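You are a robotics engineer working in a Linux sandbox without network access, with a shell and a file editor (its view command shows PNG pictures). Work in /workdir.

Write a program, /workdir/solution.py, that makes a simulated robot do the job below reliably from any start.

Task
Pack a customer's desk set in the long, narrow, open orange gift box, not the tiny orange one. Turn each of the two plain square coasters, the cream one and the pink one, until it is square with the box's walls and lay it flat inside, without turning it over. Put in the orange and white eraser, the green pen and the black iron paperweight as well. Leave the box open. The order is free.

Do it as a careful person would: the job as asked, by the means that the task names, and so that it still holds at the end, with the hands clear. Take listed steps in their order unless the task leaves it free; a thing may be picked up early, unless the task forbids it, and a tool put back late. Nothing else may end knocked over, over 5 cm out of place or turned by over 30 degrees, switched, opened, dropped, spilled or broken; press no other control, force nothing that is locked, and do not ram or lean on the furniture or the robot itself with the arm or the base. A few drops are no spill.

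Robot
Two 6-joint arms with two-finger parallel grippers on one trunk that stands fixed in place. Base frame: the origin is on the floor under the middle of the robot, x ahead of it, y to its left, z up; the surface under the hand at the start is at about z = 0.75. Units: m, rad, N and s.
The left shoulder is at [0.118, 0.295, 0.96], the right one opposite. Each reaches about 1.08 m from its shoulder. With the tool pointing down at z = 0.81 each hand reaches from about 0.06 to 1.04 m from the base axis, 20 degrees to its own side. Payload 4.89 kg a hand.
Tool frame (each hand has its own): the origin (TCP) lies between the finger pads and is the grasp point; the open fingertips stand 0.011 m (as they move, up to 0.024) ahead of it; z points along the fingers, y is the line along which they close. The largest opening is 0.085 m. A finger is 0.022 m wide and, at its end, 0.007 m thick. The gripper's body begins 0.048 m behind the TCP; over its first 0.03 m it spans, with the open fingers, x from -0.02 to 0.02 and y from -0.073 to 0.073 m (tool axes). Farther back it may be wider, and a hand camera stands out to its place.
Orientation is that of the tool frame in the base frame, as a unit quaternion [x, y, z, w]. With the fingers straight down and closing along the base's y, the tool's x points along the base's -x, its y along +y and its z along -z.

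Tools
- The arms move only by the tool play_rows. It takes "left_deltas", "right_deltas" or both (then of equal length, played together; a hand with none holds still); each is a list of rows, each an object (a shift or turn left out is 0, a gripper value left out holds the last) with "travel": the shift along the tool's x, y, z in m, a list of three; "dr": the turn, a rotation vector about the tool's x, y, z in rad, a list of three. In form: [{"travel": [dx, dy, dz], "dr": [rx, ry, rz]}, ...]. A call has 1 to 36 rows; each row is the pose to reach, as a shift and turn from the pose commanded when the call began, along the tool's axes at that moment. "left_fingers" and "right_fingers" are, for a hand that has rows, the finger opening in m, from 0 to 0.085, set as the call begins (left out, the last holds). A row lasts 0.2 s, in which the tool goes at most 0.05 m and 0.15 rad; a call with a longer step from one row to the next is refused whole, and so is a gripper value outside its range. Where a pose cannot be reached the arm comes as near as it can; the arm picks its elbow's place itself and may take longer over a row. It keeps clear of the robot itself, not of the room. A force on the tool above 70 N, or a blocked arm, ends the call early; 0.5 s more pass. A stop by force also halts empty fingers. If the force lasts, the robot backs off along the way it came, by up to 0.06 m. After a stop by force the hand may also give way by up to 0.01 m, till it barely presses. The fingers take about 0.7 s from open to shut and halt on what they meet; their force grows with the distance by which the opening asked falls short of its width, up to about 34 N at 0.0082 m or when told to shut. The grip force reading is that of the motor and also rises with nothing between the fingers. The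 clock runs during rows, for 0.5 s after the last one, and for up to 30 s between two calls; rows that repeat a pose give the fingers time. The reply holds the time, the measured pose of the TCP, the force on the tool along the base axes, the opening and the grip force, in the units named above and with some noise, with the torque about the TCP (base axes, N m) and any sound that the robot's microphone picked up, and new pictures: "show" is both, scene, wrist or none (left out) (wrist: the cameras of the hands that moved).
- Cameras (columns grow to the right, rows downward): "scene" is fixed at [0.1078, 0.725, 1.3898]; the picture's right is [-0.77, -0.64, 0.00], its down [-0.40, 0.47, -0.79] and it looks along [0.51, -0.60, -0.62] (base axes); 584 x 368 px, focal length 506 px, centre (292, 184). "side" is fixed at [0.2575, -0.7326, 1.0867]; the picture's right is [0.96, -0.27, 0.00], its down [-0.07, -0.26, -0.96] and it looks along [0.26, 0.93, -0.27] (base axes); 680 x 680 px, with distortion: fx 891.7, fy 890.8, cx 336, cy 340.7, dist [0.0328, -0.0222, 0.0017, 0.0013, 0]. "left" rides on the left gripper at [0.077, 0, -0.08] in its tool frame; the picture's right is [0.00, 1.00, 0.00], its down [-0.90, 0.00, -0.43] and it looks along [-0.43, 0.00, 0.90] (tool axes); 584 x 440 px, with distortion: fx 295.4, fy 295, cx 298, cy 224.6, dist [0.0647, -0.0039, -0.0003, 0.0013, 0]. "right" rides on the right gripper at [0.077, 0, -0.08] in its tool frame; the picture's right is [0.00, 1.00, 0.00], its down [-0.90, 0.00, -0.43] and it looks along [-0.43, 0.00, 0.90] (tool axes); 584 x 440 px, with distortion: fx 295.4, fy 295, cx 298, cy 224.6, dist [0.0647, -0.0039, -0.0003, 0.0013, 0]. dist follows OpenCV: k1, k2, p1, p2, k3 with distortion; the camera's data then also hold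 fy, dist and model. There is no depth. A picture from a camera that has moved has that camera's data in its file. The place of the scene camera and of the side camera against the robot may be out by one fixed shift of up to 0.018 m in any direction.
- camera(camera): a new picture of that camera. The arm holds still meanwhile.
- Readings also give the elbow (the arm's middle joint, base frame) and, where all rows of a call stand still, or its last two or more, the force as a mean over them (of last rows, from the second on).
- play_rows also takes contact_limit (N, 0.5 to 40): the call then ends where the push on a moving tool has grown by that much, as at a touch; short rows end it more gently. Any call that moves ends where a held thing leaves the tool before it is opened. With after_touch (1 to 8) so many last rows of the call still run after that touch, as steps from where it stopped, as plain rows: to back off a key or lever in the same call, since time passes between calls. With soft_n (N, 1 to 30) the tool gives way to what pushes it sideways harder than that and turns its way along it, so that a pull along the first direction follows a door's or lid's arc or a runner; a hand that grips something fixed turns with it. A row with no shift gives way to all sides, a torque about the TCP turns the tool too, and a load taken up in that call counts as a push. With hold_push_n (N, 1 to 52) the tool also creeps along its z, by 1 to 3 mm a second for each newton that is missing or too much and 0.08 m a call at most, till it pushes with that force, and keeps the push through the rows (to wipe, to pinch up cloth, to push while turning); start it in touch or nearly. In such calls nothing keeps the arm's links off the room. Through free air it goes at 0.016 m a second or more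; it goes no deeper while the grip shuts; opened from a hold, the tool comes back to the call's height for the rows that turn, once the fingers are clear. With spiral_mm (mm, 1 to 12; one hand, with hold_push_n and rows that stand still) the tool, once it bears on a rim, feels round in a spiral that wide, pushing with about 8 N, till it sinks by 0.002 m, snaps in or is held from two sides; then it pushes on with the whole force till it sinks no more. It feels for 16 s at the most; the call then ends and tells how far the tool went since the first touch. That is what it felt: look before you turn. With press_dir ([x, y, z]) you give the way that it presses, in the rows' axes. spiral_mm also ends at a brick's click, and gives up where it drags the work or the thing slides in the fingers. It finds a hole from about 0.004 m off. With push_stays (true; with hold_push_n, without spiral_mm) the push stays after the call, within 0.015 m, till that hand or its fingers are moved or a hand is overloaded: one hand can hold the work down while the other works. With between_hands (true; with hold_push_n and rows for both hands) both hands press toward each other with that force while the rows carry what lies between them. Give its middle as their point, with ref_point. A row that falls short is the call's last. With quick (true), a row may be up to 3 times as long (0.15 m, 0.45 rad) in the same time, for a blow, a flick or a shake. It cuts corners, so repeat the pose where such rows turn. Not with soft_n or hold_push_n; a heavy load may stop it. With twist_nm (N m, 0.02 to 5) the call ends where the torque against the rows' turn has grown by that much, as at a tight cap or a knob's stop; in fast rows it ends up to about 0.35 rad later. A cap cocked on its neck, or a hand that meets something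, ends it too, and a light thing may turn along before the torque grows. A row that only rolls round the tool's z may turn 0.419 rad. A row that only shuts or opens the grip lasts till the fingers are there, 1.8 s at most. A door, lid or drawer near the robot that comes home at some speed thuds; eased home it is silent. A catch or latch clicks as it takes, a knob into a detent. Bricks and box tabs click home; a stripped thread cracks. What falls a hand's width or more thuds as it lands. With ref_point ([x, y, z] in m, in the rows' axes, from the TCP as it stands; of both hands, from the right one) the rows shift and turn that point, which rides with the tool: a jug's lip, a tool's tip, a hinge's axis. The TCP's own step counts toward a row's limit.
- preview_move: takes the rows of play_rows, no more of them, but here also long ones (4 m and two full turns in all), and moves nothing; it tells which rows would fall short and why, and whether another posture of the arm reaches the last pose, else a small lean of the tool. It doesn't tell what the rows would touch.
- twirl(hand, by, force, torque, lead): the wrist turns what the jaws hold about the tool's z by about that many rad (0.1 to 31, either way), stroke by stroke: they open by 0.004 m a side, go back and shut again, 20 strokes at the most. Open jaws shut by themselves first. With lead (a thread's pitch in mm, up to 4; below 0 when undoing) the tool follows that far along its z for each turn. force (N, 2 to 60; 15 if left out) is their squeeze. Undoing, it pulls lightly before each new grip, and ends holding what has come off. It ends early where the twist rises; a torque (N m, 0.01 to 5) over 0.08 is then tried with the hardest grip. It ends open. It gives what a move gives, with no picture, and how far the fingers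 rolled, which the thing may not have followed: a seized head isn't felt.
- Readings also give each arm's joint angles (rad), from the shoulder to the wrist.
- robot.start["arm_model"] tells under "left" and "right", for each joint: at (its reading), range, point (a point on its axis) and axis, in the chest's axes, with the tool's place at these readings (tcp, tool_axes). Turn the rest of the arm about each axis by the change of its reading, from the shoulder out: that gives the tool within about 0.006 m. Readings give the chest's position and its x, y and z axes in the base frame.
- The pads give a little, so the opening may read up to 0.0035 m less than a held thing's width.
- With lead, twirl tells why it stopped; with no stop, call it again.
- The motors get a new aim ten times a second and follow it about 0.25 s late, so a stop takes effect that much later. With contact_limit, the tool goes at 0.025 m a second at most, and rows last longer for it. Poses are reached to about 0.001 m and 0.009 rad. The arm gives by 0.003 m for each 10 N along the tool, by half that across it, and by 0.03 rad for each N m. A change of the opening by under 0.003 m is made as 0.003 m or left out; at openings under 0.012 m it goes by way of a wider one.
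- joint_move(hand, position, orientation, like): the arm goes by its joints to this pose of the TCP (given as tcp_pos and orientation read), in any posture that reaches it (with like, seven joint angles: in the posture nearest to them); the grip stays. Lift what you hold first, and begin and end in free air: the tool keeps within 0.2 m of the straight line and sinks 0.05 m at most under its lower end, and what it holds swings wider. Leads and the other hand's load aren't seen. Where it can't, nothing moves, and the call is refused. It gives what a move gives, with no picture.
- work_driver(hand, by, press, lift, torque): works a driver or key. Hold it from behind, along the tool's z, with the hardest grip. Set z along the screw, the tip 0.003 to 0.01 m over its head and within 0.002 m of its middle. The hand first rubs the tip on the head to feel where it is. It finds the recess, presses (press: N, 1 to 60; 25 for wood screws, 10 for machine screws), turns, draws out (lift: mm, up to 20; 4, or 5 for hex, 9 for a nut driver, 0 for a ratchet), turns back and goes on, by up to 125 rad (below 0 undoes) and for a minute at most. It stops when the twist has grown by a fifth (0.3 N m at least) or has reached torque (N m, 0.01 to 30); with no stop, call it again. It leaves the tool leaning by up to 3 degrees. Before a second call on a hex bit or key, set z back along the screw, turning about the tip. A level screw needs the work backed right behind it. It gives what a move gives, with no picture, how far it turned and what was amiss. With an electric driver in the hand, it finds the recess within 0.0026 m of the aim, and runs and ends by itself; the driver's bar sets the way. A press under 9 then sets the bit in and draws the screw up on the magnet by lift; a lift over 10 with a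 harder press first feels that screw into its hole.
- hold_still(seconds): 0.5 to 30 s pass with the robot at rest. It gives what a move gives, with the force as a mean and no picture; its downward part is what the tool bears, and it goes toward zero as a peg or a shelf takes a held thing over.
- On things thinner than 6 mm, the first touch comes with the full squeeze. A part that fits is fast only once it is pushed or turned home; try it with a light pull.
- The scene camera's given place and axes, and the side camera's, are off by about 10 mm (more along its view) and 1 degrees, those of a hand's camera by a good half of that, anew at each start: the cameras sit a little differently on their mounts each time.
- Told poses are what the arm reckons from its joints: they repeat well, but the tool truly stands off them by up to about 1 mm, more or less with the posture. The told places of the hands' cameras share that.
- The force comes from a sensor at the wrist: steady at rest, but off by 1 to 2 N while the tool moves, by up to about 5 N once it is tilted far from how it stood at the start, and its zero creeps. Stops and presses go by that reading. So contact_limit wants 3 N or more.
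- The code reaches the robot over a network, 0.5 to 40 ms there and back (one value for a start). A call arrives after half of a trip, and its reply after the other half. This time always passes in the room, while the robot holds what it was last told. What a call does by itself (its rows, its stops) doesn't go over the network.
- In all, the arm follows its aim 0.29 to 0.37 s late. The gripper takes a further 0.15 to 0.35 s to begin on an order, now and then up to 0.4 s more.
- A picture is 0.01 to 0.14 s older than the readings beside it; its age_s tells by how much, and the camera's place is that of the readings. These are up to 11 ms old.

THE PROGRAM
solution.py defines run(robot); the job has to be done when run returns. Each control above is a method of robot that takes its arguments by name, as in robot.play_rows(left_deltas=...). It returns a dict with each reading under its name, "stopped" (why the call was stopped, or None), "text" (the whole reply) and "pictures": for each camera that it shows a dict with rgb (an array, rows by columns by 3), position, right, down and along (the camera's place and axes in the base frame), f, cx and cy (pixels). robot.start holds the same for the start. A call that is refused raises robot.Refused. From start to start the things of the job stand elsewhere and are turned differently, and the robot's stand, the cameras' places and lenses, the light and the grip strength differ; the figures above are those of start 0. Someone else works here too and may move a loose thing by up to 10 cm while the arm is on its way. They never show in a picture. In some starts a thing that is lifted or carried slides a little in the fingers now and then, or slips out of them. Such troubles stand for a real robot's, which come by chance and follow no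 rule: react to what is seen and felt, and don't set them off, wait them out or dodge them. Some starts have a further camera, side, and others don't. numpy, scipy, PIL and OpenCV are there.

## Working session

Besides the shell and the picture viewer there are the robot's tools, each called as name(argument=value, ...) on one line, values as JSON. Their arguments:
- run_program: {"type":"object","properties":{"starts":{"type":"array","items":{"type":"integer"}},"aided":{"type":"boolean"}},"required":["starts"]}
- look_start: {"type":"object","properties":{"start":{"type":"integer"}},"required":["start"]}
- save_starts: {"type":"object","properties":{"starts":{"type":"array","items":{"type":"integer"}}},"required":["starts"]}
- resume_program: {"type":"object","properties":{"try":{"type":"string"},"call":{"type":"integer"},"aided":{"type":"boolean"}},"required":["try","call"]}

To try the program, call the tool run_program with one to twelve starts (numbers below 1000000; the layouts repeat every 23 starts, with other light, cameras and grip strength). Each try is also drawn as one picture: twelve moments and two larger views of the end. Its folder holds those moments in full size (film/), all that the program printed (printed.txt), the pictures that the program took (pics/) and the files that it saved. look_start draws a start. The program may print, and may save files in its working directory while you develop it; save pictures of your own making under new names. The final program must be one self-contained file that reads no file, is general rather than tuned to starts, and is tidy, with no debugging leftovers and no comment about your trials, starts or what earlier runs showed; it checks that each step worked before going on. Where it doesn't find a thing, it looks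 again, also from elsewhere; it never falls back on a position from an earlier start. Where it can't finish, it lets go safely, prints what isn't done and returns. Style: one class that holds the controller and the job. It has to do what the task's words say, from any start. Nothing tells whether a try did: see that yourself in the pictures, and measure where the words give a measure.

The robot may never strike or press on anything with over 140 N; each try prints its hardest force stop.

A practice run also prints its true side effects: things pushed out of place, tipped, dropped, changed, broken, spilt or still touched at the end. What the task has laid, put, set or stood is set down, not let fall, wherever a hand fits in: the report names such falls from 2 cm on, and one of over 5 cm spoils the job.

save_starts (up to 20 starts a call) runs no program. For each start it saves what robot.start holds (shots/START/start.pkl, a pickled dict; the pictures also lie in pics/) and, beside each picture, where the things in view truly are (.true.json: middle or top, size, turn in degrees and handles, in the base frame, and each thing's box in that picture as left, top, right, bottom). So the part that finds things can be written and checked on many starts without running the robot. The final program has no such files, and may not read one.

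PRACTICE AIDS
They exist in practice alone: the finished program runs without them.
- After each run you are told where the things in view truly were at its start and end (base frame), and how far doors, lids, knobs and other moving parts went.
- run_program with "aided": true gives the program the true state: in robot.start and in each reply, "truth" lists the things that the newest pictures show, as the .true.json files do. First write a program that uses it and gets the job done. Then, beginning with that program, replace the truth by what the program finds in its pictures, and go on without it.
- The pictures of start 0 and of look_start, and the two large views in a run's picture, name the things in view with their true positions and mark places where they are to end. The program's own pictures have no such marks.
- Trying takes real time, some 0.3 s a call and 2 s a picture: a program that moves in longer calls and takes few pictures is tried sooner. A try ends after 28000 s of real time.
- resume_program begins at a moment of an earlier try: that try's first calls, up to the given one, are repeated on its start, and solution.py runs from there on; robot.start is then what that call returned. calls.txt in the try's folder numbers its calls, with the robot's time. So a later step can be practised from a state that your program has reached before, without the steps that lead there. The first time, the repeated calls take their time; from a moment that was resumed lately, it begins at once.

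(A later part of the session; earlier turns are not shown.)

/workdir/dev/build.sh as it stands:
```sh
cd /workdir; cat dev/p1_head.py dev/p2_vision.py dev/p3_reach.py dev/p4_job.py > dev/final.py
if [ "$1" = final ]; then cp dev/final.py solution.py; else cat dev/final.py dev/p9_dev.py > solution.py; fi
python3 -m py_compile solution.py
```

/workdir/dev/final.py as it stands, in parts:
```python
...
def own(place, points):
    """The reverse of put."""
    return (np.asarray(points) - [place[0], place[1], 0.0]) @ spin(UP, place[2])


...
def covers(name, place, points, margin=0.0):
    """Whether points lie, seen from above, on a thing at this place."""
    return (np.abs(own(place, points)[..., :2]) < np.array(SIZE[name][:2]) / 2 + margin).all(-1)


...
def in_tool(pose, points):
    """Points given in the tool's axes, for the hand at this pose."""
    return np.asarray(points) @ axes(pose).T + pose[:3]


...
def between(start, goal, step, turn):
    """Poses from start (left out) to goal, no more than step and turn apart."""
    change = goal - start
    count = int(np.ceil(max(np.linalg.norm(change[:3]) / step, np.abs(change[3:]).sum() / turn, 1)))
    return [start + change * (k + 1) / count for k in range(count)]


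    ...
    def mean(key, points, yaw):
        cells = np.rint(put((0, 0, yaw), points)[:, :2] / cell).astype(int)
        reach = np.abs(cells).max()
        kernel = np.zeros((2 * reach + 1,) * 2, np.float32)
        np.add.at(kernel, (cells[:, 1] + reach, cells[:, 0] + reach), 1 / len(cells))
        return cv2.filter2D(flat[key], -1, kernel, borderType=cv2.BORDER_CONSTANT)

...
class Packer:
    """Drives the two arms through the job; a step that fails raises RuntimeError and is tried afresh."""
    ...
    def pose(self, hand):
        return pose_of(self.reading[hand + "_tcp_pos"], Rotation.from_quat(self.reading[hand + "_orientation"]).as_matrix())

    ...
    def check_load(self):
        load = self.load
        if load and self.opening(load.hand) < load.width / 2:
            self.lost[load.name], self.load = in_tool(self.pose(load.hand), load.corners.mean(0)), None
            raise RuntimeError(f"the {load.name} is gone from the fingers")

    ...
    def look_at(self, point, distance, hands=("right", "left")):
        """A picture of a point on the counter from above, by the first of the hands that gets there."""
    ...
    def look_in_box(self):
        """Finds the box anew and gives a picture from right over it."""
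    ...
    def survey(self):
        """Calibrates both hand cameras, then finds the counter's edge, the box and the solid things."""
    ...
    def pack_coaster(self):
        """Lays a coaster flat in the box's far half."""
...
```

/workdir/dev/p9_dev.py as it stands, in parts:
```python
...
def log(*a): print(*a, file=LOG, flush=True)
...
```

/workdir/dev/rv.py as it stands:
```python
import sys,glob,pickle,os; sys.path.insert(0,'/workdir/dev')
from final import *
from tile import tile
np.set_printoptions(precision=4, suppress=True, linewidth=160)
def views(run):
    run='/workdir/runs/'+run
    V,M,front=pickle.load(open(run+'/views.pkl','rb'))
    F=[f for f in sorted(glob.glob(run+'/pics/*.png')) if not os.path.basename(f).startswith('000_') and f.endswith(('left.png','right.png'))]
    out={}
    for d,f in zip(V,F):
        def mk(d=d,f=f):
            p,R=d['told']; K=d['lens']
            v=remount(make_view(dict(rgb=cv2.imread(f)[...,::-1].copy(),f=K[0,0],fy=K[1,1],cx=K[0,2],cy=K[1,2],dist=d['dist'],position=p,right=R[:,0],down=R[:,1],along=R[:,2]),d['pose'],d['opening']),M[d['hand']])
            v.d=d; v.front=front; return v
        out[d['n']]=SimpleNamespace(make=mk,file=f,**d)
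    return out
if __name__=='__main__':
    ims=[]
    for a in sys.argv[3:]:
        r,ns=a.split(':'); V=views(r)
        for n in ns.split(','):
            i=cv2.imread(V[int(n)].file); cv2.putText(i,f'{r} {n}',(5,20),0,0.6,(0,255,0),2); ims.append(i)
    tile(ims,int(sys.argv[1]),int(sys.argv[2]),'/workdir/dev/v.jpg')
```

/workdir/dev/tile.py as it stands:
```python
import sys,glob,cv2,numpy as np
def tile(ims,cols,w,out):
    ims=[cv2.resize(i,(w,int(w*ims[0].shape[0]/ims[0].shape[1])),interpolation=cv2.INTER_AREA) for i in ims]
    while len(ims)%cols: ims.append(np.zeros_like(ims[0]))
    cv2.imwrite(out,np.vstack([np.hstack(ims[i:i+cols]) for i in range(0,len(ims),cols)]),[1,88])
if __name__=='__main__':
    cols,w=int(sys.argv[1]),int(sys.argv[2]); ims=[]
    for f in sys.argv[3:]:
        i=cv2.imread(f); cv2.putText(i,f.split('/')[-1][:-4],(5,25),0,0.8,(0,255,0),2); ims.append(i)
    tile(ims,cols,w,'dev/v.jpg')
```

```bash
cd /workdir && for r in runs/011* runs/016*; do grep -A14 "held thing left the tool" $r/log.txt | grep "held thing\|camera" | cut -c1-170 | sed "s/^/${r#runs/} /"; done; grep -A8 "!! pack_solid RuntimeError('the fingers missed" runs/016_start4[12]/log.txt | grep -c camera;  grep "camera.*\(paperweight\|eraser\)" runs/016_start4[12]/log.txt | cut -c1-200
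```

```text
011_start29   #138 move<scoop r 4 t245  [0.4801 0.1252 0.8655] [-91.  -0.  45.] F [-1.3, -1.9, 0.0] w 0.0 g 18.4 stopped in row 4 (right hand): the held thing left the tool; the comm
011_start29 !! scoop RuntimeError('the right hand was stopped: stopped in row 4 (right hand): the held thing left the tool; the commanded pose is now the measured one')
011_start29 !! pack_coaster RuntimeError('the right hand was stopped: stopped in row 4 (right hand): the held thing left the tool; the commanded pose is now the measured one')
011_start29   #142 camera right pink[0.477, 0.124, 0.751] y90 t0
011_start29   #145 camera right
011_start29   #220 move<travel l 20 t413  [0.5764 0.0077 0.8544] [-23.   0.   0.] F [0.1, 0.1, -0.8] w 0.0 g 19.7 stopped in row 13 (left hand): the held thing left the tool; the com
011_start29 !! pack_solid RuntimeError('the left hand was stopped: stopped in row 13 (left hand): the held thing left the tool; the commanded pose is now the measured one')
011_start29   #225 camera right pen[0.583, 0.054, 0.755] y160 t18
011_start32   #62 move<travel r 12 t107  [ 0.5031 -0.1776  0.89  ] [-71.  -0.  45.] F [2.5, 1.0, 2.2] w 0.0 g 28.2 stopped in row 5 (right hand): the held thing left the tool; the co
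011_start32 !! pack_coaster RuntimeError('the right hand was stopped: stopped in row 5 (right hand): the held thing left the tool; the commanded pose is now the measured one')
011_start32   #65 camera right cream[0.489, -0.141, 0.751] y10 t0
011_start32   #187 move<travel l 20 t353  [ 0.5383 -0.0503  0.8547] [-24.  -0.   0.] F [-0.5, 0.3, 1.0] w 0.0 g 25.5 stopped in row 20 (left hand): the held thing left the tool; the 
011_start32 !! pack_solid RuntimeError('the left hand was stopped: stopped in row 20 (left hand): the held thing left the tool; the commanded pose is now the measured one')
011_start32   #192 camera right eraser[0.529, 0.002, 0.756] y-10 t0
016_start42   #98 move<travel r 21 t184  [ 0.5705 -0.0814  0.8897] [-60.  -0.  45.] F [0.8, 0.0, 0.4] w 0.0 g 31.2 stopped in row 10 (right hand): the held thing left the tool; the c
016_start42   #101 camera right pink[0.574, -0.021, 0.751] y-162 t0
016_start42   #196 move<travel r 20 t384  [0.5942 0.1716 0.8557] [-93. -10.   0.] F [0.9, 0.1, 0.8] w 0.0 g 27.7 stopped in row 8 (right hand): the held thing left the tool; the comm
016_start42   #201 camera left eraser[0.588, 0.214, 0.756] y84 t0
016_start44   #156 move<travel l 20 t292  [0.6247 0.0274 0.8544] [-6. -0. -0.] F [0.6, 0.4, 0.6] w 0.0 g 25.5 stopped in row 17 (left hand): the held thing left the tool; the command
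016_start44   #160 camera right eraser[0.62, 0.058, 0.756] y176 t0
0
runs/016_start41/log.txt:  #4 camera left cream[0.543, -0.02, 0.751] y-51 t0 pink[0.59, 0.14, 0.751] y-40 t0 pen[0.485, 0.212, 0.755] y-75 t0 eraser[0.521, 0.396, 0.756] y178 t0 paperweight[0.617, 0.2
runs/016_start41/log.txt:  #132 camera left paperweight[0.642, 0.206, 0.77] y125 t0
runs/016_start41/log.txt:  #143 camera left paperweight[0.564, -0.271, 0.841] y22 t1
runs/016_start41/log.txt:  #151 camera right paperweight[0.567, -0.272, 0.773] y22 t0
runs/016_start41/log.txt:  #164 camera left eraser[0.538, -0.165, 0.833] y157 t0
runs/016_start41/log.txt:  #173 camera right eraser[0.538, -0.166, 0.763] y157 t0
runs/016_start42/log.txt:  #4 camera left cream[0.596, -0.129, 0.751] y74 t0 pink[0.588, 0.036, 0.751] y-156 t0 pen[0.722, 0.158, 0.755] y-153 t0 eraser[0.525, 0.247, 0.756] y74 t0 paperweight[0.821, 
runs/016_start42/log.txt:  #161 camera left paperweight[0.601, -0.376, 0.843] y170 t1
runs/016_start42/log.txt:  #170 camera right paperweight[0.601, -0.376, 0.773] y172 t0
runs/016_start42/log.txt:  #185 camera left eraser[0.58, 0.314, 0.756] y74 t0
runs/016_start42/log.txt:  #201 camera left eraser[0.588, 0.214, 0.756] y84 t0
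runs/016_start42/log.txt:  #214 camera right eraser[0.641, -0.276, 0.83] y-61 t1
runs/016_start42/log.txt:  #221 camera right eraser[0.643, -0.277, 0.763] y-61 t0
```

```bash
cd /workdir && cat > dev/p8_drop.py <<'E'


DROPS = {"coaster": 1, "paperweight": 0, "eraser": 0, "pen": 0}
_move0 = Packer.move
def _move(self, hand, corners, **o):
    load = self.load
    if load and load.hand == hand and sys._getframe(1).f_code.co_name == "travel" and DROPS[load.name] > 0:
        rng = np.random.default_rng(int(abs(self.pose(hand)).sum() * 1e6))
        poses = [self.pose(hand)]
        for c in corners: poses += between(poses[-1], c, 0.004, 0.02)
        out = np.array([(np.abs(own(self.box, in_tool(p, load.corners.mean(0)))[:2]) - [0.101, 0.055]).max() for p in poses])
        r = {"coaster": 0.04, "pen": 0.04, "eraser": 0.012, "paperweight": 0.025}[load.name]
        ks = np.flatnonzero(np.abs(out) < r)
        if len(ks):
            k = rng.choice(ks); DROPS[load.name] -= 1
            log("DROP", load.name, "out %.3f" % out[k])
            self.load = None
            _move0(self, hand, poses[5:k:6] + [poses[k]], step=0.03)
            _move0(self, hand, [self.pose(hand)], opening=load.width + 0.012, rest=3)
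            _move0(self, hand, [self.pose(hand)], opening=0.0)
            self.load = load; self.check_load()
    return _move0(self, hand, corners, **o)
Packer.move = _move
E
cat > dev/drop.sh <<'E'
cd /workdir; sh dev/build.sh; cat dev/final.py dev/p8_drop.py dev/p9_dev.py > solution.py
sed -i "s/^DROPS = .*/DROPS = dict(zip(('coaster','paperweight','eraser','pen'),($1)))/" solution.py
[ -n "$2" ] && sed -i "s/^Packer.move = _move/Packer.move = _move\n$2/" solution.py
python3 -m py_compile solution.py
E
cat >> dev/p8_drop.py <<'E'
def _short(self):
    self.survey()
    try: self.pack_coaster()
    except RuntimeError as e: print(e)
    self.look_in_box()
    self.look_at(self.box + [0, 0.08, 0], 0.22)
    print({n: (t["centre"], t["yaw"], t["tilt"]) for n, t in self.robot.now.items() if "coaster" in n and covers("box", self.box, t["centre"], 0.08)}, "call", self.robot.n)
E
sh dev/drop.sh 1,0,0,0 "Packer.run = lambda s: _short(s)"; grep -n "^DROPS\|^Packer" solution.py
```

```text
1167:DROPS = dict(zip(('coaster','paperweight','eraser','pen'),(1,0,0,0)))
1187:Packer.move = _move
1188:Packer.run = lambda s: _short(s)
```

run_program(starts=[46,47,48,49,50,51,52,53,54,55], aided=true)

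```text
start 46: the program ran to its end; ended at 158 s after 86 calls; force stops 0; side effects: none; picture: runs/017_start46/film.png
truly, at the start (base frame, m): cream pulp coaster middle [0.544, 0.066, 0.751], turned -172.0 degrees; small persimmon gift box top [0.541, -0.211, 0.753], turned -131.0 degrees; pink pulp coaster middle [0.511, 0.196, 0.751], turned 8.0 degrees; pen middle [0.818, 0.347, 0.755], turned -9.0 degrees; eraser middle [0.538, 0.456, 0.756], turned -115.0 degrees; iron paperweight middle [0.696, 0.246, 0.77], turned -44.0 degrees; orange trinket box lid middle [0.758, -0.173, 0.857], turned -88.0 degrees; small persimmon gift box middle [0.541, -0.211, 0.778], turned -131.0 degrees; grass greeting card pack middle [0.635, 0.41, 0.753], turned -91.0 degrees; orange trinket box middle [0.832, -0.17, 0.841], turned -88.0 degrees; blossom letter envelope pack middle [0.927, 0.009, 0.967], turned -90.0 degrees; large persimmon gift box lid middle [0.79, -0.205, 0.794], turned -89.0 degrees; fern letter envelope pack middle [0.926, -0.005, 1.162], turned -90.0 degrees; wave greeting card pack middle [0.532, 0.66, 0.753], turned -90.0 degrees; lozenge greeting card pack middle [0.79, 0.1, 0.753], turned -89.0 degrees; large persimmon gift box middle [0.79, -0.205, 0.784], turned -89.0 degrees
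truly, at the end (base frame, m): cream pulp coaster middle [0.572, -0.176, 0.754], turned -130.0 degrees; small persimmon gift box top [0.541, -0.211, 0.753], turned -131.0 degrees; pink pulp coaster middle [0.511, 0.196, 0.751], turned 8.0 degrees; pen middle [0.818, 0.347, 0.755], turned -9.0 degrees; eraser middle [0.538, 0.456, 0.756], turned -115.0 degrees; iron paperweight middle [0.696, 0.246, 0.77], turned -44.0 degrees; orange trinket box lid middle [0.758, -0.173, 0.857], turned -88.0 degrees; small persimmon gift box middle [0.541, -0.211, 0.778], turned -131.0 degrees; large persimmon gift box lid middle [0.79, -0.205, 0.794], turned -89.0 degrees; orange trinket box middle [0.832, -0.17, 0.841], turned -88.0 degrees; large persimmon gift box middle [0.79, -0.205, 0.784], turned -89.0 degrees; small persimmon gift box lid middle [0.65, -0.43, 0.772], turned 0.0 degrees; wave greeting card pack middle [0.532, 0.66, 0.753], turned -90.0 degrees; lozenge postcard pack middle [0.929, -0.232, 1.054], turned -90.0 degrees; blossom letter envelope pack middle [0.927, 0.009, 0.967], turned -90.0 degrees; lozenge greeting card pack middle [0.79, 0.1, 0.753], turned -89.0 degrees
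truly, parts that move: twelfth counter door turns from 0 (shut) to 100 (open) degrees: 0 at the start, 0 to 0 on the way, 0 at the end
{'cream pulp coaster': ([0.572, -0.176, 0.754], -130.0, 0)} call 86

start 47: the program ran to its end; ended at 122 s after 68 calls; force stops 0; side effects: coaster tipped; coaster was dropped, not set down; coaster doesn't lie flat; pink pulp coaster was let fall 4 cm into its place; picture: runs/017_start47/film.png
truly, at the start (base frame, m): cream pulp coaster middle [0.563, -0.073, 0.751], turned 15.0 degrees; small persimmon gift box top [0.457, -0.267, 0.753], turned 87.0 degrees; pink pulp coaster middle [0.501, 0.104, 0.751], turned -96.0 degrees; pen middle [0.55, 0.211, 0.755], turned 17.0 degrees; eraser middle [0.582, 0.492, 0.756], turned 64.0 degrees; iron paperweight middle [0.742, 0.267, 0.77], turned 17.0 degrees; orange trinket box lid middle [0.708, -0.223, 0.857], turned -88.0 degrees; blossom letter envelope pack middle [0.877, -0.041, 0.967], turned -90.0 degrees; orange trinket box middle [0.782, -0.22, 0.841], turned -88.0 degrees; fern letter envelope pack middle [0.876, -0.055, 1.162], turned -90.0 degrees; large persimmon gift box lid middle [0.74, -0.255, 0.794], turned -89.0 degrees; lozenge greeting card pack middle [0.74, 0.05, 0.753], turned -89.0 degrees; grass greeting card pack middle [0.585, 0.36, 0.753], turned -91.0 degrees; grass letter envelope pack middle [0.877, 0.417, 1.163], turned -90.0 degrees; scroll letter envelope pack middle [0.877, 0.255, 1.162], turned -90.0 degrees; fern letter envelope pack middle [0.879, 0.111, 0.967], turned -90.0 degrees
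truly, at the end (base frame, m): cream pulp coaster middle [0.564, -0.073, 0.751], turned 15.0 degrees; small persimmon gift box top [0.457, -0.267, 0.753], turned 87.0 degrees; pink pulp coaster middle [0.477, -0.131, 0.779], turned -3.0 degrees; pen middle [0.55, 0.211, 0.755], turned 17.0 degrees; eraser middle [0.582, 0.492, 0.756], turned 64.0 degrees; iron paperweight middle [0.742, 0.267, 0.77], turned 17.0 degrees; small persimmon gift box middle [0.457, -0.267, 0.778], turned 87.0 degrees; orange trinket box lid middle [0.708, -0.223, 0.857], turned -88.0 degrees; large persimmon gift box lid middle [0.74, -0.255, 0.794], turned -89.0 degrees; orange trinket box middle [0.782, -0.22, 0.841], turned -88.0 degrees; large persimmon gift box middle [0.74, -0.255, 0.784], turned -89.0 degrees; wave greeting card pack middle [0.482, 0.61, 0.753], turned -90.0 degrees; small persimmon gift box lid middle [0.6, -0.48, 0.772], turned 0.0 degrees; blossom greeting card pack middle [0.582, 0.65, 0.753], turned -87.0 degrees; lozenge greeting card pack middle [0.74, 0.05, 0.753], turned -89.0 degrees; lozenge postcard pack middle [0.879, -0.282, 1.054], turned -90.0 degrees
truly, parts that move: twelfth counter door turns from 0 (shut) to 100 (open) degrees: 0 at the start, 0 to 0 on the way, 0 at the end
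the coaster is gone from the fingers
{'pink pulp coaster': ([0.477, -0.131, 0.779], -3.0, 39)} call 68

start 48: the program ran to its end; ended at 161 s after 87 calls; force stops 0; side effects: none; picture: runs/017_start48/film.png
truly, at the start (base frame, m): cream pulp coaster middle [0.628, 0.042, 0.751], turned 178.0 degrees; small persimmon gift box top [0.563, -0.23, 0.753], turned -57.0 degrees; pink pulp coaster middle [0.528, 0.063, 0.751], turned -86.0 degrees; pen middle [0.531, 0.167, 0.755], turned 174.0 degrees; eraser middle [0.622, 0.248, 0.756], turned -173.0 degrees; iron paperweight middle [0.74, 0.188, 0.77], turned -26.0 degrees; orange trinket box lid middle [0.758, -0.223, 0.857], turned -88.0 degrees; small persimmon gift box middle [0.563, -0.23, 0.778], turned -57.0 degrees; grass greeting card pack middle [0.635, 0.36, 0.753], turned -91.0 degrees; large persimmon gift box lid middle [0.79, -0.255, 0.794], turned -89.0 degrees; orange trinket box middle [0.832, -0.22, 0.841], turned -88.0 degrees; large persimmon gift box middle [0.79, -0.255, 0.784], turned -89.0 degrees; vine greeting card pack middle [0.75, 0.42, 0.753], turned -88.0 degrees; lozenge postcard pack middle [0.929, -0.282, 1.054], turned -90.0 degrees; blossom letter envelope pack middle [0.927, -0.041, 0.967], turned -90.0 degrees; wave greeting card pack middle [0.532, 0.61, 0.753], turned -90.0 degrees
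truly, at the end (base frame, m): cream pulp coaster middle [0.628, 0.042, 0.751], turned 178.0 degrees; small persimmon gift box top [0.561, -0.227, 0.753], turned -56.0 degrees; pink pulp coaster middle [0.536, -0.19, 0.754], turned 34.0 degrees; pen middle [0.531, 0.167, 0.755], turned 174.0 degrees; eraser middle [0.622, 0.248, 0.756], turned -173.0 degrees; iron paperweight middle [0.74, 0.188, 0.77], turned -26.0 degrees; orange trinket box lid middle [0.758, -0.223, 0.857], turned -88.0 degrees; small persimmon gift box middle [0.561, -0.227, 0.778], turned -56.0 degrees; large persimmon gift box lid middle [0.79, -0.255, 0.794], turned -89.0 degrees; orange trinket box middle [0.832, -0.22, 0.841], turned -88.0 degrees; large persimmon gift box middle [0.79, -0.255, 0.784], turned -89.0 degrees; blossom letter envelope pack middle [0.927, -0.041, 0.967], turned -90.0 degrees; lozenge greeting card pack middle [0.79, 0.05, 0.753], turned -89.0 degrees; lozenge postcard pack middle [0.929, -0.282, 1.054], turned -90.0 degrees; small persimmon gift box lid middle [0.65, -0.48, 0.772], turned 0.0 degrees; fern letter envelope pack middle [0.926, -0.055, 1.162], turned -90.0 degrees
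truly, parts that move: twelfth counter door turns from 0 (shut) to 100 (open) degrees: 0 at the start, 0 to 0 on the way, 0 at the end
{'pink pulp coaster': ([0.536, -0.19, 0.754], 34.0, 0)} call 87

start 49: the program ran to its end; ended at 116 s after 68 calls; force stops 0; side effects: coaster doesn't lie flat; picture: runs/017_start49/film.png
truly, at the start (base frame, m): cream pulp coaster middle [0.564, -0.101, 0.751], turned -23.0 degrees; small persimmon gift box top [0.537, -0.334, 0.753], turned -88.0 degrees; pink pulp coaster middle [0.454, 0.066, 0.751], turned -66.0 degrees; pen middle [0.431, 0.304, 0.755], turned 84.0 degrees; eraser middle [0.576, 0.45, 0.756], turned 57.0 degrees; iron paperweight middle [0.782, 0.24, 0.77], turned 18.0 degrees; orange trinket box lid middle [0.708, -0.273, 0.857], turned -88.0 degrees; small persimmon gift box middle [0.537, -0.334, 0.778], turned -88.0 degrees; orange trinket box middle [0.782, -0.27, 0.841], turned -88.0 degrees; large persimmon gift box lid middle [0.74, -0.305, 0.794], turned -89.0 degrees; blossom letter envelope pack middle [0.877, -0.091, 0.967], turned -90.0 degrees; lozenge greeting card pack middle [0.74, 0.0, 0.753], turned -89.0 degrees; grass letter envelope pack middle [0.877, 0.367, 1.163], turned -90.0 degrees; large persimmon gift box middle [0.74, -0.305, 0.784], turned -89.0 degrees; vine letter envelope pack middle [0.879, 0.528, 1.163], turned -90.0 degrees; grass greeting card pack middle [0.585, 0.31, 0.753], turned -91.0 degrees
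truly, at the end (base frame, m): cream pulp coaster middle [0.564, -0.101, 0.751], turned -23.0 degrees; small persimmon gift box top [0.537, -0.334, 0.753], turned -88.0 degrees; pink pulp coaster middle [0.533, -0.299, 0.781], turned -27.0 degrees; pen middle [0.431, 0.304, 0.755], turned 84.0 degrees; eraser middle [0.576, 0.45, 0.756], turned 57.0 degrees; iron paperweight middle [0.782, 0.24, 0.77], turned 18.0 degrees; orange trinket box lid middle [0.708, -0.273, 0.857], turned -88.0 degrees; small persimmon gift box middle [0.537, -0.334, 0.778], turned -88.0 degrees; large persimmon gift box lid middle [0.74, -0.305, 0.794], turned -89.0 degrees; orange trinket box middle [0.782, -0.27, 0.841], turned -88.0 degrees; large persimmon gift box middle [0.74, -0.305, 0.784], turned -89.0 degrees; lozenge postcard pack middle [0.879, -0.332, 1.054], turned -90.0 degrees; small persimmon gift box lid middle [0.6, -0.53, 0.772], turned 0.0 degrees; blossom letter envelope pack middle [0.877, -0.091, 0.967], turned -90.0 degrees; wave greeting card pack middle [0.482, 0.56, 0.753], turned -90.0 degrees; lozenge greeting card pack middle [0.74, 0.0, 0.753], turned -89.0 degrees
truly, parts that move: twelfth counter door turns from 0 (shut) to 100 (open) degrees: 0 at the start, 0 to 0 on the way, 0 at the end
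the coaster is gone from the fingers
{'pink pulp coaster': ([0.533, -0.299, 0.781], -27.0, 27)} call 68

start 50: the program ran to its end; ended at 139 s after 79 calls; force stops 0; side effects: coaster was dropped, not set down; pink pulp coaster was let fall 10 cm into its place; picture: runs/017_start50/film.png
truly, at the start (base frame, m): cream pulp coaster middle [0.616, -0.071, 0.751], turned -35.0 degrees; small persimmon gift box top [0.541, -0.294, 0.753], turned -108.0 degrees; pink pulp coaster middle [0.613, 0.069, 0.751], turned 88.0 degrees; pen middle [0.684, 0.191, 0.755], turned -172.0 degrees; eraser middle [0.534, 0.195, 0.756], turned 9.0 degrees; iron paperweight middle [0.87, 0.23, 0.77], turned 123.0 degrees; orange trinket box lid middle [0.758, -0.273, 0.857], turned -88.0 degrees; grass greeting card pack middle [0.635, 0.31, 0.753], turned -91.0 degrees; lozenge letter envelope pack middle [0.927, 0.217, 0.967], turned -90.0 degrees; scroll letter envelope pack middle [0.927, 0.378, 0.967], turned -90.0 degrees; vine greeting card pack middle [0.75, 0.37, 0.753], turned -88.0 degrees; orange trinket box middle [0.832, -0.27, 0.841], turned -88.0 degrees; large persimmon gift box lid middle [0.79, -0.305, 0.794], turned -89.0 degrees; grass letter envelope pack middle [0.927, 0.367, 1.163], turned -90.0 degrees; scroll letter envelope pack middle [0.927, 0.205, 1.162], turned -90.0 degrees; lozenge postcard pack middle [0.929, -0.332, 1.054], turned -90.0 degrees
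truly, at the end (base frame, m): cream pulp coaster middle [0.619, -0.063, 0.751], turned -28.0 degrees; small persimmon gift box top [0.541, -0.294, 0.753], turned -108.0 degrees; pink pulp coaster middle [0.572, -0.143, 0.751], turned 153.0 degrees; pen middle [0.684, 0.191, 0.755], turned -172.0 degrees; eraser middle [0.534, 0.195, 0.756], turned 9.0 degrees; iron paperweight middle [0.87, 0.23, 0.77], turned 123.0 degrees; orange trinket box lid middle [0.758, -0.273, 0.857], turned -88.0 degrees; small persimmon gift box middle [0.541, -0.294, 0.778], turned -108.0 degrees; large persimmon gift box lid middle [0.79, -0.305, 0.794], turned -89.0 degrees; orange trinket box middle [0.832, -0.27, 0.841], turned -88.0 degrees; large persimmon gift box middle [0.79, -0.305, 0.784], turned -89.0 degrees; lozenge greeting card pack middle [0.79, 0.0, 0.753], turned -89.0 degrees; blossom letter envelope pack middle [0.927, -0.091, 0.967], turned -90.0 degrees; small persimmon gift box lid middle [0.65, -0.53, 0.772], turned 0.0 degrees; lozenge postcard pack middle [0.929, -0.332, 1.054], turned -90.0 degrees; wave greeting card pack middle [0.532, 0.56, 0.753], turned -90.0 degrees
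truly, parts that move: twelfth counter door turns from 0 (shut) to 100 (open) degrees: 0 at the start, 0 to 0 on the way, 0 at the end
the coaster is gone from the fingers
{'pink pulp coaster': ([0.572, -0.143, 0.751], 153.0, 0)} call 79

start 51: the program ran to its end; ended at 181 s after 102 calls; force stops 0; side effects: none; picture: runs/017_start51/film.png
truly, at the start (base frame, m): cream pulp coaster middle [0.598, -0.065, 0.751], turned 139.0 degrees; small persimmon gift box top [0.539, -0.252, 0.753], turned -177.0 degrees; pink pulp coaster middle [0.593, 0.067, 0.751], turned -78.0 degrees; pen middle [0.53, 0.22, 0.755], turned 1.0 degrees; eraser middle [0.584, 0.154, 0.756], turned 118.0 degrees; iron paperweight middle [0.794, 0.259, 0.77], turned 57.0 degrees; grass greeting card pack middle [0.635, 0.36, 0.753], turned -91.0 degrees; orange trinket box lid middle [0.758, -0.223, 0.857], turned -88.0 degrees; small persimmon gift box middle [0.539, -0.252, 0.778], turned -177.0 degrees; vine greeting card pack middle [0.75, 0.42, 0.753], turned -88.0 degrees; large persimmon gift box lid middle [0.79, -0.255, 0.794], turned -89.0 degrees; wave greeting card pack middle [0.532, 0.61, 0.753], turned -90.0 degrees; orange trinket box middle [0.832, -0.22, 0.841], turned -88.0 degrees; lozenge letter envelope pack middle [0.927, 0.267, 0.967], turned -90.0 degrees; scroll letter envelope pack middle [0.927, 0.428, 0.967], turned -90.0 degrees; large persimmon gift box middle [0.79, -0.255, 0.784], turned -89.0 degrees
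truly, at the end (base frame, m): cream pulp coaster middle [0.598, -0.065, 0.751], turned 139.0 degrees; small persimmon gift box top [0.544, -0.264, 0.753], turned 180.0 degrees; pink pulp coaster middle [0.594, -0.267, 0.754], turned -88.0 degrees; pen middle [0.53, 0.22, 0.755], turned 1.0 degrees; eraser middle [0.584, 0.154, 0.756], turned 118.0 degrees; iron paperweight middle [0.794, 0.259, 0.77], turned 57.0 degrees; orange trinket box lid middle [0.758, -0.223, 0.857], turned -88.0 degrees; small persimmon gift box middle [0.544, -0.264, 0.778], turned 180.0 degrees; large persimmon gift box lid middle [0.79, -0.255, 0.794], turned -89.0 degrees; orange trinket box middle [0.832, -0.22, 0.841], turned -88.0 degrees; large persimmon gift box middle [0.79, -0.255, 0.784], turned -89.0 degrees; small persimmon gift box lid middle [0.65, -0.48, 0.772], turned 0.0 degrees; lozenge postcard pack middle [0.929, -0.282, 1.054], turned -90.0 degrees; blossom letter envelope pack middle [0.927, -0.041, 0.967], turned -90.0 degrees; wave greeting card pack middle [0.532, 0.61, 0.753], turned -90.0 degrees; lozenge greeting card pack middle [0.79, 0.05, 0.753], turned -89.0 degrees
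truly, parts that move: twelfth counter door turns from 0 (shut) to 100 (open) degrees: 0 at the start, 0 to 0 on the way, 0 at the end
{'pink pulp coaster': ([0.594, -0.267, 0.754], -88.0, 0)} call 102

start 52: the program ran to its end; ended at 137 s after 80 calls; force stops 0; side effects: coaster was dropped, not set down; cream pulp coaster was let fall 9 cm into its place; picture: runs/017_start52/film.png
truly, at the start (base frame, m): cream pulp coaster middle [0.61, -0.052, 0.751], turned -51.0 degrees; small persimmon gift box top [0.51, -0.282, 0.753], turned -84.0 degrees; pink pulp coaster middle [0.625, 0.167, 0.751], turned 88.0 degrees; pen middle [0.631, 0.261, 0.755], turned -176.0 degrees; eraser middle [0.531, 0.214, 0.756], turned 14.0 degrees; iron paperweight middle [0.831, 0.26, 0.77], turned 149.0 degrees; grass greeting card pack middle [0.635, 0.36, 0.753], turned -91.0 degrees; vine greeting card pack middle [0.75, 0.42, 0.753], turned -88.0 degrees; scroll letter envelope pack middle [0.927, 0.428, 0.967], turned -90.0 degrees; lozenge letter envelope pack middle [0.927, 0.267, 0.967], turned -90.0 degrees; orange trinket box lid middle [0.758, -0.223, 0.857], turned -88.0 degrees; scroll letter envelope pack middle [0.927, 0.255, 1.162], turned -90.0 degrees; grass letter envelope pack middle [0.929, 0.588, 0.967], turned -90.0 degrees; wave greeting card pack middle [0.532, 0.61, 0.753], turned -90.0 degrees; blossom greeting card pack middle [0.632, 0.65, 0.753], turned -87.0 degrees; fern letter envelope pack middle [0.929, 0.111, 0.967], turned -90.0 degrees
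truly, at the end (base frame, m): cream pulp coaster middle [0.548, -0.12, 0.751], turned 7.0 degrees; small persimmon gift box top [0.51, -0.282, 0.753], turned -84.0 degrees; pink pulp coaster middle [0.625, 0.167, 0.751], turned 88.0 degrees; pen middle [0.631, 0.261, 0.755], turned -176.0 degrees; eraser middle [0.531, 0.214, 0.756], turned 14.0 degrees; iron paperweight middle [0.831, 0.26, 0.77], turned 149.0 degrees; small persimmon gift box middle [0.51, -0.282, 0.778], turned -84.0 degrees; orange trinket box lid middle [0.758, -0.223, 0.857], turned -88.0 degrees; large persimmon gift box lid middle [0.79, -0.255, 0.794], turned -89.0 degrees; orange trinket box middle [0.832, -0.22, 0.841], turned -88.0 degrees; large persimmon gift box middle [0.79, -0.255, 0.784], turned -89.0 degrees; small persimmon gift box lid middle [0.65, -0.48, 0.772], turned 0.0 degrees; wave greeting card pack middle [0.532, 0.61, 0.753], turned -90.0 degrees; lozenge postcard pack middle [0.929, -0.282, 1.054], turned -90.0 degrees; lozenge greeting card pack middle [0.79, 0.05, 0.753], turned -89.0 degrees; blossom letter envelope pack middle [0.927, -0.041, 0.967], turned -90.0 degrees
truly, parts that move: twelfth counter door turns from 0 (shut) to 100 (open) degrees: 0 at the start, 0 to 0 on the way, 0 at the end
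the coaster is gone from the fingers
{'cream pulp coaster': ([0.548, -0.12, 0.751], 7.0, 0)} call 80

start 53: the program ran to its end; ended at 117 s after 68 calls; force stops 0; side effects: coaster was dropped, not set down; pink pulp coaster was let fall 6 cm into its place; picture: runs/017_start53/film.png
truly, at the start (base frame, m): cream pulp coaster middle [0.55, -0.03, 0.751], turned 169.0 degrees; small persimmon gift box top [0.561, -0.293, 0.753], turned -120.0 degrees; pink pulp coaster middle [0.55, 0.081, 0.751], turned 94.0 degrees; pen middle [0.676, 0.201, 0.755], turned -37.0 degrees; eraser middle [0.569, 0.234, 0.756], turned 126.0 degrees; iron paperweight middle [0.838, 0.257, 0.77], turned 166.0 degrees; orange trinket box lid middle [0.758, -0.223, 0.857], turned -88.0 degrees; grass greeting card pack middle [0.635, 0.36, 0.753], turned -91.0 degrees; small persimmon gift box middle [0.561, -0.293, 0.778], turned -120.0 degrees; large persimmon gift box lid middle [0.79, -0.255, 0.794], turned -89.0 degrees; orange trinket box middle [0.832, -0.22, 0.841], turned -88.0 degrees; vine greeting card pack middle [0.75, 0.42, 0.753], turned -88.0 degrees; large persimmon gift box middle [0.79, -0.255, 0.784], turned -89.0 degrees; blossom letter envelope pack middle [0.927, -0.041, 0.967], turned -90.0 degrees; wave greeting card pack middle [0.532, 0.61, 0.753], turned -90.0 degrees; lozenge greeting card pack middle [0.79, 0.05, 0.753], turned -89.0 degrees
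truly, at the end (base frame, m): cream pulp coaster middle [0.55, -0.03, 0.751], turned 169.0 degrees; small persimmon gift box top [0.561, -0.293, 0.753], turned -120.0 degrees; pink pulp coaster middle [0.564, -0.279, 0.754], turned 148.0 degrees; pen middle [0.676, 0.201, 0.755], turned -37.0 degrees; eraser middle [0.569, 0.234, 0.756], turned 126.0 degrees; iron paperweight middle [0.838, 0.257, 0.77], turned 166.0 degrees; orange trinket box lid middle [0.758, -0.223, 0.857], turned -88.0 degrees; small persimmon gift box middle [0.561, -0.293, 0.778], turned -120.0 degrees; large persimmon gift box lid middle [0.79, -0.255, 0.794], turned -89.0 degrees; orange trinket box middle [0.832, -0.22, 0.841], turned -88.0 degrees; large persimmon gift box middle [0.79, -0.255, 0.784], turned -89.0 degrees; small persimmon gift box lid middle [0.65, -0.48, 0.772], turned 0.0 degrees; lozenge postcard pack middle [0.929, -0.282, 1.054], turned -90.0 degrees; blossom letter envelope pack middle [0.927, -0.041, 0.967], turned -90.0 degrees; wave greeting card pack middle [0.532, 0.61, 0.753], turned -90.0 degrees; lozenge greeting card pack middle [0.79, 0.05, 0.753], turned -89.0 degrees
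truly, parts that move: twelfth counter door turns from 0 (shut) to 100 (open) degrees: 0 at the start, 0 to 0 on the way, 0 at the end
the coaster is gone from the fingers
{'pink pulp coaster': ([0.564, -0.279, 0.754], 148.0, 0)} call 68

start 54: the program ran to its end; ended at 197 s after 112 calls; force stops 0; side effects: coaster tipped; coaster is still touched; coaster doesn't lie flat; picture: runs/017_start54/film.png
truly, at the start (base frame, m): cream pulp coaster middle [0.492, -0.09, 0.751], turned -102.0 degrees; small persimmon gift box top [0.478, -0.294, 0.753], turned -71.0 degrees; pink pulp coaster middle [0.524, 0.107, 0.751], turned -26.0 degrees; pen middle [0.603, 0.182, 0.755], turned 86.0 degrees; eraser middle [0.679, 0.261, 0.756], turned -75.0 degrees; iron paperweight middle [0.814, 0.263, 0.77], turned -136.0 degrees; orange trinket box lid middle [0.708, -0.223, 0.857], turned -88.0 degrees; lozenge postcard pack middle [0.879, -0.282, 1.054], turned -90.0 degrees; scroll letter envelope pack middle [0.877, 0.428, 0.967], turned -90.0 degrees; grass greeting card pack middle [0.585, 0.36, 0.753], turned -91.0 degrees; lozenge letter envelope pack middle [0.877, 0.267, 0.967], turned -90.0 degrees; vine greeting card pack middle [0.7, 0.42, 0.753], turned -88.0 degrees; orange trinket box middle [0.782, -0.22, 0.841], turned -88.0 degrees; large persimmon gift box lid middle [0.74, -0.255, 0.794], turned -89.0 degrees; fern letter envelope pack middle [0.876, -0.055, 1.162], turned -90.0 degrees; blossom letter envelope pack middle [0.877, -0.041, 0.967], turned -90.0 degrees
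truly, at the end (base frame, m): cream pulp coaster middle [0.504, -0.21, 0.902], turned 0.0 degrees; small persimmon gift box top [0.477, -0.291, 0.753], turned -71.0 degrees; pink pulp coaster middle [0.524, 0.107, 0.751], turned -26.0 degrees; pen middle [0.603, 0.182, 0.755], turned 86.0 degrees; eraser middle [0.679, 0.261, 0.756], turned -75.0 degrees; iron paperweight middle [0.814, 0.263, 0.77], turned -136.0 degrees; small persimmon gift box middle [0.477, -0.291, 0.778], turned -71.0 degrees; orange trinket box lid middle [0.708, -0.223, 0.857], turned -88.0 degrees; large persimmon gift box lid middle [0.74, -0.255, 0.794], turned -89.0 degrees; orange trinket box middle [0.782, -0.22, 0.841], turned -88.0 degrees; large persimmon gift box middle [0.74, -0.255, 0.784], turned -89.0 degrees; small persimmon gift box lid middle [0.6, -0.48, 0.772], turned 0.0 degrees; wave greeting card pack middle [0.482, 0.61, 0.753], turned -90.0 degrees; lozenge postcard pack middle [0.879, -0.282, 1.054], turned -90.0 degrees; blossom greeting card pack middle [0.582, 0.65, 0.753], turned -87.0 degrees; blossom letter envelope pack middle [0.877, -0.041, 0.967], turned -90.0 degrees
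truly, parts that move: twelfth counter door turns from 0 (shut) to 100 (open) degrees: 0 at the start, 0 to 0 on the way, 0 at the end
the coaster does not go into the box
{'cream pulp coaster': ([0.504, -0.21, 0.902], 0.0, 89)} call 112

start 55: the program ran to its end; ended at 117 s after 68 calls; force stops 0; side effects: coaster was dropped, not set down; cream pulp coaster was let fall 9 cm into its place; picture: runs/017_start55/film.png
truly, at the start (base frame, m): cream pulp coaster middle [0.529, -0.127, 0.751], turned 15.0 degrees; small persimmon gift box top [0.549, -0.33, 0.753], turned -119.0 degrees; pink pulp coaster middle [0.591, 0.028, 0.751], turned 120.0 degrees; pen middle [0.773, 0.122, 0.755], turned -170.0 degrees; eraser middle [0.482, 0.359, 0.756], turned 62.0 degrees; iron paperweight middle [0.815, 0.227, 0.77], turned -118.0 degrees; orange trinket box lid middle [0.758, -0.273, 0.857], turned -88.0 degrees; large persimmon gift box lid middle [0.79, -0.305, 0.794], turned -89.0 degrees; small persimmon gift box middle [0.549, -0.33, 0.778], turned -119.0 degrees; orange trinket box middle [0.832, -0.27, 0.841], turned -88.0 degrees; grass greeting card pack middle [0.635, 0.31, 0.753], turned -91.0 degrees; large persimmon gift box middle [0.79, -0.305, 0.784], turned -89.0 degrees; lozenge postcard pack middle [0.929, -0.332, 1.054], turned -90.0 degrees; blossom letter envelope pack middle [0.927, -0.091, 0.967], turned -90.0 degrees; fern letter envelope pack middle [0.926, -0.105, 1.162], turned -90.0 degrees; small persimmon gift box lid middle [0.65, -0.53, 0.772], turned 0.0 degrees
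truly, at the end (base frame, m): cream pulp coaster middle [0.564, -0.168, 0.751], turned 94.0 degrees; small persimmon gift box top [0.549, -0.33, 0.753], turned -119.0 degrees; pink pulp coaster middle [0.591, 0.028, 0.751], turned 120.0 degrees; pen middle [0.773, 0.122, 0.755], turned -170.0 degrees; eraser middle [0.482, 0.359, 0.756], turned 62.0 degrees; iron paperweight middle [0.815, 0.227, 0.77], turned -118.0 degrees; orange trinket box lid middle [0.758, -0.273, 0.857], turned -88.0 degrees; small persimmon gift box middle [0.549, -0.33, 0.778], turned -119.0 degrees; large persimmon gift box lid middle [0.79, -0.305, 0.794], turned -89.0 degrees; orange trinket box middle [0.832, -0.27, 0.841], turned -88.0 degrees; large persimmon gift box middle [0.79, -0.305, 0.784], turned -89.0 degrees; small persimmon gift box lid middle [0.65, -0.53, 0.772], turned 0.0 degrees; lozenge postcard pack middle [0.929, -0.332, 1.054], turned -90.0 degrees; blossom letter envelope pack middle [0.927, -0.091, 0.967], turned -90.0 degrees; wave greeting card pack middle [0.532, 0.56, 0.753], turned -90.0 degrees; lozenge greeting card pack middle [0.79, 0.0, 0.753], turned -89.0 degrees
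truly, parts that move: twelfth counter door turns from 0 (shut) to 100 (open) degrees: 0 at the start, 0 to 0 on the way, 0 at the end
the coaster is gone from the fingers
{'cream pulp coaster': ([0.564, -0.168, 0.751], 94.0, 0)} call 68
```

```bash
cd /workdir && for s in 46 48 51 54; do echo == $s; sed -n '/^DROP/,$p' runs/017_start$s/log.txt | grep "DROP\|camera\|inhand\|settle box\|TOUCH\|!!" | cut -c1-190 | head -24; done; python3 dev/rv.py 2 584 017_start47:65,68 017_start49:65,68
```

```text
== 46
DROP coaster out 0.011
  #66 camera left cream[0.549, -0.2, 0.848] y-132 t45
   inhand [ 0.0583  0.0034 -0.0103] box [ 0.5395 -0.2112  0.8602]
  #70 lower<stand_coaster r 11 t133 {'contact_limit': 3} [ 0.5539 -0.2008  0.8269] [-40.  -0.  45.] F [-1.3, 1.2, 0.7] w 0.0019 g 38.4 stopped in row 8 (right hand): TOUCH; the commanded pos
  #72 camera left cream[0.58, -0.167, 0.785] y-131 t45
   settle box [ 0.0004  0.0001 -0.0006] 0.74
  #80 camera right cream[0.572, -0.176, 0.754] y-130 t0
  #83 camera right
  #86 camera right
== 48
DROP coaster out -0.023
  #67 camera left pink[0.556, -0.217, 0.848] y33 t45
   inhand [ 0.0604 -0.0022 -0.0049] box [ 0.5646 -0.23    2.1598]
  #71 lower<stand_coaster r 12 t136 {'contact_limit': 3} [ 0.5547 -0.2192  0.8255] [34. -0. 45.] F [-0.4, -1.5, 0.9] w 0.0019 g 19.0 stopped in row 11 (right hand): TOUCH; the commanded pose
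  #73 camera left box[0.561, -0.227, 0.778] y-56 t0 pink[0.531, -0.182, 0.784] y34 t43
   settle box [-0.0014  0.0026 -0.0006] 0.92
  #81 camera right pink[0.536, -0.19, 0.754] y34 t0
  #84 camera right
  #87 camera right
== 51
DROP coaster out 0.020
  #78 camera left box[0.542, -0.263, 0.778] y179 t0 pink[0.56, -0.235, 0.844] y-99 t43
   inhand [ 0.0678  0.0154 -0.3093] box [ 0.5425 -0.264  -0.0127]
  #82 camera left pink[0.55, -0.263, 0.853] y-90 t45
   inhand [ 0.0676  0.0168 -0.2963] box [ 0.5424 -0.2643 -0.0123]
  #86 lower<stand_coaster r 11 t154 {'contact_limit': 3} [ 0.558  -0.3005  0.827 ] [-78. -12.  46.] F [-1.3, 3.1, -3.0] w 0.002 g 28.9 stopped in row 10 (right hand): TOUCH; the commanded po
  #88 camera left box[0.544, -0.263, 0.778] y180 t0 pink[0.601, -0.265, 0.785] y-91 t44
   settle box [ 0.0017 -0.0005  0.0039] 0.82
  #96 camera right box[0.544, -0.264, 0.778] y180 t0 pink[0.594, -0.267, 0.754] y-88 t0
  #99 camera right
  #102 camera right
== 54
DROP coaster out -0.033
  #67 camera left cream[0.472, -0.276, 0.845] y19 t45
   inhand [ 0.0623 -0.0008  0.0122] box [ 0.4779 -0.2946  1.9045]
  #76 camera left box[0.477, -0.291, 0.778] y-71 t0 cream[0.472, -0.281, 0.856] y20 t37
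   inhand [ 0.0684 -0.0008  0.0184] box [ 0.477  -0.2918  1.9035]
  #85 camera left cream[0.474, -0.283, 0.858] y19 t40
   inhand [ 0.0672 -0.0008  0.0242] box [ 0.477  -0.2913  1.9039]
  #94 camera left cream[0.474, -0.283, 0.857] y19 t40
  #97 camera left
  #100 camera left cream[0.474, -0.283, 0.856] y19 t41
   inhand [ 0.067  -0.0004  0.022 ] box [ 0.4771 -0.2919  1.9029]
!! stand_coaster RuntimeError('the coaster does not go into the box')
!! pack_coaster RuntimeError('the coaster does not go into the box')
  #109 camera right cream[0.504, -0.289, 0.902] y0 t86
  #112 camera right cream[0.504, -0.21, 0.902] y0 t89
```

View /workdir/dev/v.jpg

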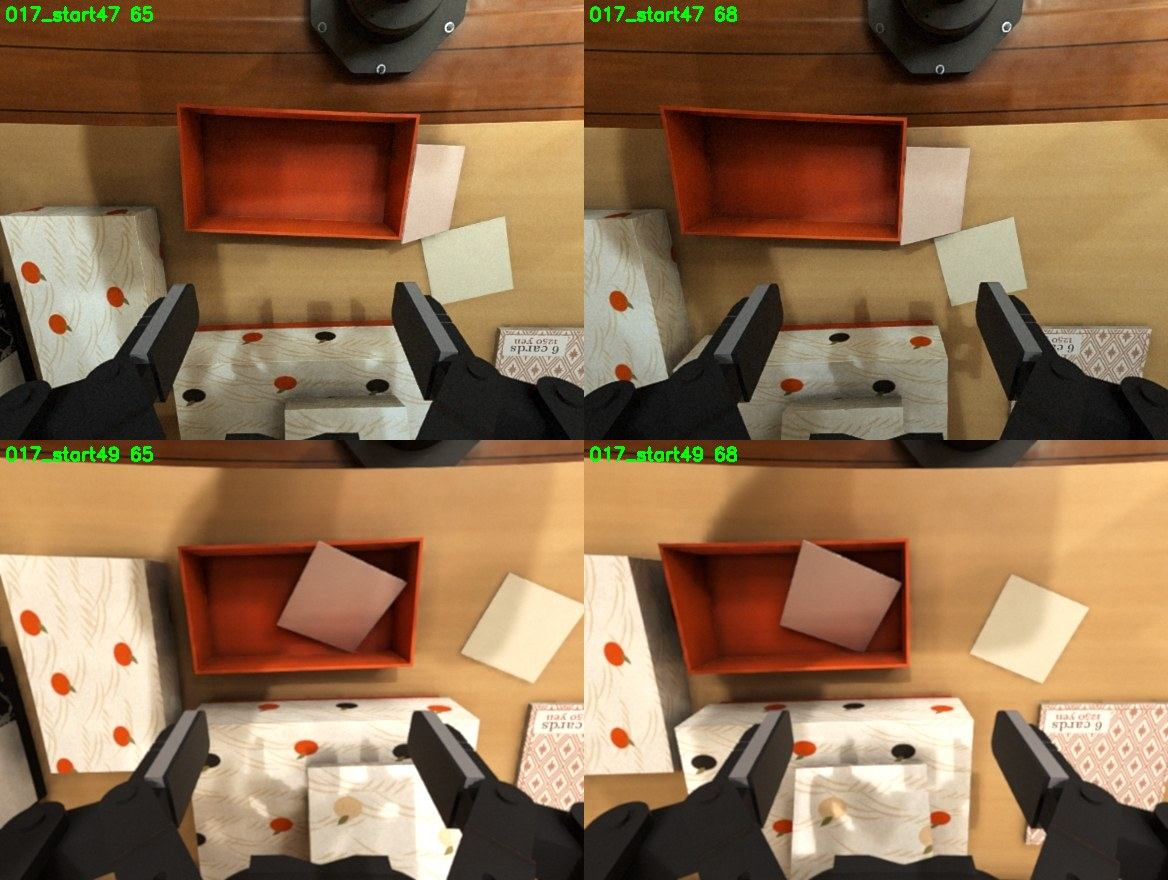

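```bash
cd /workdir && sed -n '/^DROP/,$p' runs/017_start54/log.txt | cut -c1-230 | sed -n 1,26p; python3 dev/rv.py 3 520 017_start54:67,76,85
```

```text
DROP coaster out -0.033
  #60 move<_move r 16 t108  [ 0.4781 -0.2688  0.8903] [-4. -0. 45.] F [0.5, -0.7, -1.7] w 0.002 g 25.6  
  #61 move<_move r 4 t110 {'right_fingers': 0.014} [ 0.4781 -0.269   0.8903] [-4.  0. 45.] F [0.0, -0.3, -2.0] w 0.014 g 0.0  
  #62 move<_move r 1 t112 {'right_fingers': 0.0} [ 0.4781 -0.269   0.8903] [-4.  0. 45.] F [-0.2, -0.3, -2.2] w 0.002 g 25.6  
  #63 move<_move r 20 t116  [ 0.4525 -0.1349  0.8894] [-69.   0.  45.] F [1.3, 0.2, -1.5] w 0.002 g 25.3  
  #64 move<_move r 16 t120  [ 0.486  -0.3183  0.8897] [19.  0. 45.] F [0.2, -0.2, -1.7] w 0.002 g 25.4  
> watch_coaster
  #65 move<_move l 21 t125 {'left_fingers': 0.085} [ 0.4742 -0.1643  1.0421] [ -0.  -0. -30.] F [1.0, -0.3, -0.5] w 0.0852 g 0.0  
> picture left
  #66 move<_move l 2 t126  [ 0.4744 -0.1642  1.0422] [  0.  -0. -30.] F [0.6, -0.4, 0.1] w 0.0852 g 0.0  
  #67 camera left cream[0.472, -0.276, 0.845] y19 t45
   find box [ 0.4779 -0.2946  1.9045] q0.50 err(-0.1 -0.6 0.1) [ 0.4201 -0.2654  0.3311] q0.14 err(-57.9 28.6 90.0) [ 0.4283 -0.1535  1.9114] q0.13 err(-49.7 140.5 0.5)
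   inhand [ 0.0623 -0.0008  0.0122] box [ 0.4779 -0.2946  1.9045]
  #68 move<_move r 2 t128  [ 0.489  -0.3293  0.8984] [19.  0. 45.] F [0.9, -0.9, -2.0] w 0.002 g 25.4  
  #69 stand_coaster<w r 8 t131 {'contact_limit': 5} [ 0.472  -0.2813  0.8417] [18.  1. 45.] F [0.0, -0.5, -2.3] w 0.002 g 25.6  
  #70 move<_move r 1 t132 {'contact_limit': 5} [ 0.4721 -0.2816  0.8417] [18.  1. 45.] F [0.2, -0.4, -2.4] w 0.002 g 26.1  
  #71 lower<stand_coaster r 11 t135 {'contact_limit': 3} [ 0.4718 -0.283   0.8201] [19.  1. 45.] F [1.0, -1.2, -1.2] w 0.002 g 25.0  
  #72 move<_move r 7 t137  [ 0.4885 -0.3285  0.8975] [19.  1. 45.] F [-0.5, -1.0, -1.7] w 0.002 g 25.7  
  #73 move<_move r 2 t138  [ 0.4877 -0.3285  0.8976] [19.  0. 45.] F [0.2, -1.1, -2.4] w 0.002 g 25.4  
> watch_coaster
  #74 move<_move l 2 t139 {'left_fingers': 0.085} [ 0.4744 -0.1667  1.0413] [  0.  -0. -30.] F [1.2, 0.2, -0.4] w 0.0852 g 0.1  
> picture left
  #75 move<_move l 2 t140  [ 0.4745 -0.1666  1.0413] [  0.  -0. -30.] F [1.2, 0.3, -0.1] w 0.0852 g 0.1  
  #76 camera left box[0.477, -0.291, 0.778] y-71 t0 cream[0.472, -0.281, 0.856] y20 t37
   find box [ 0.477  -0.2918  1.9035] q0.36 err(0.0 -0.8 0.1) [ 0.4306 -0.1605  1.9166] q0.16 err(-46.4 130.5 0.8) [ 0.4193 -0.2627  0.3348] q0.14 err(-57.7 28.3 -89.8)
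   inhand [ 0.0684 -0.0008  0.0184] box [ 0.477  -0.2918  1.9035]
```

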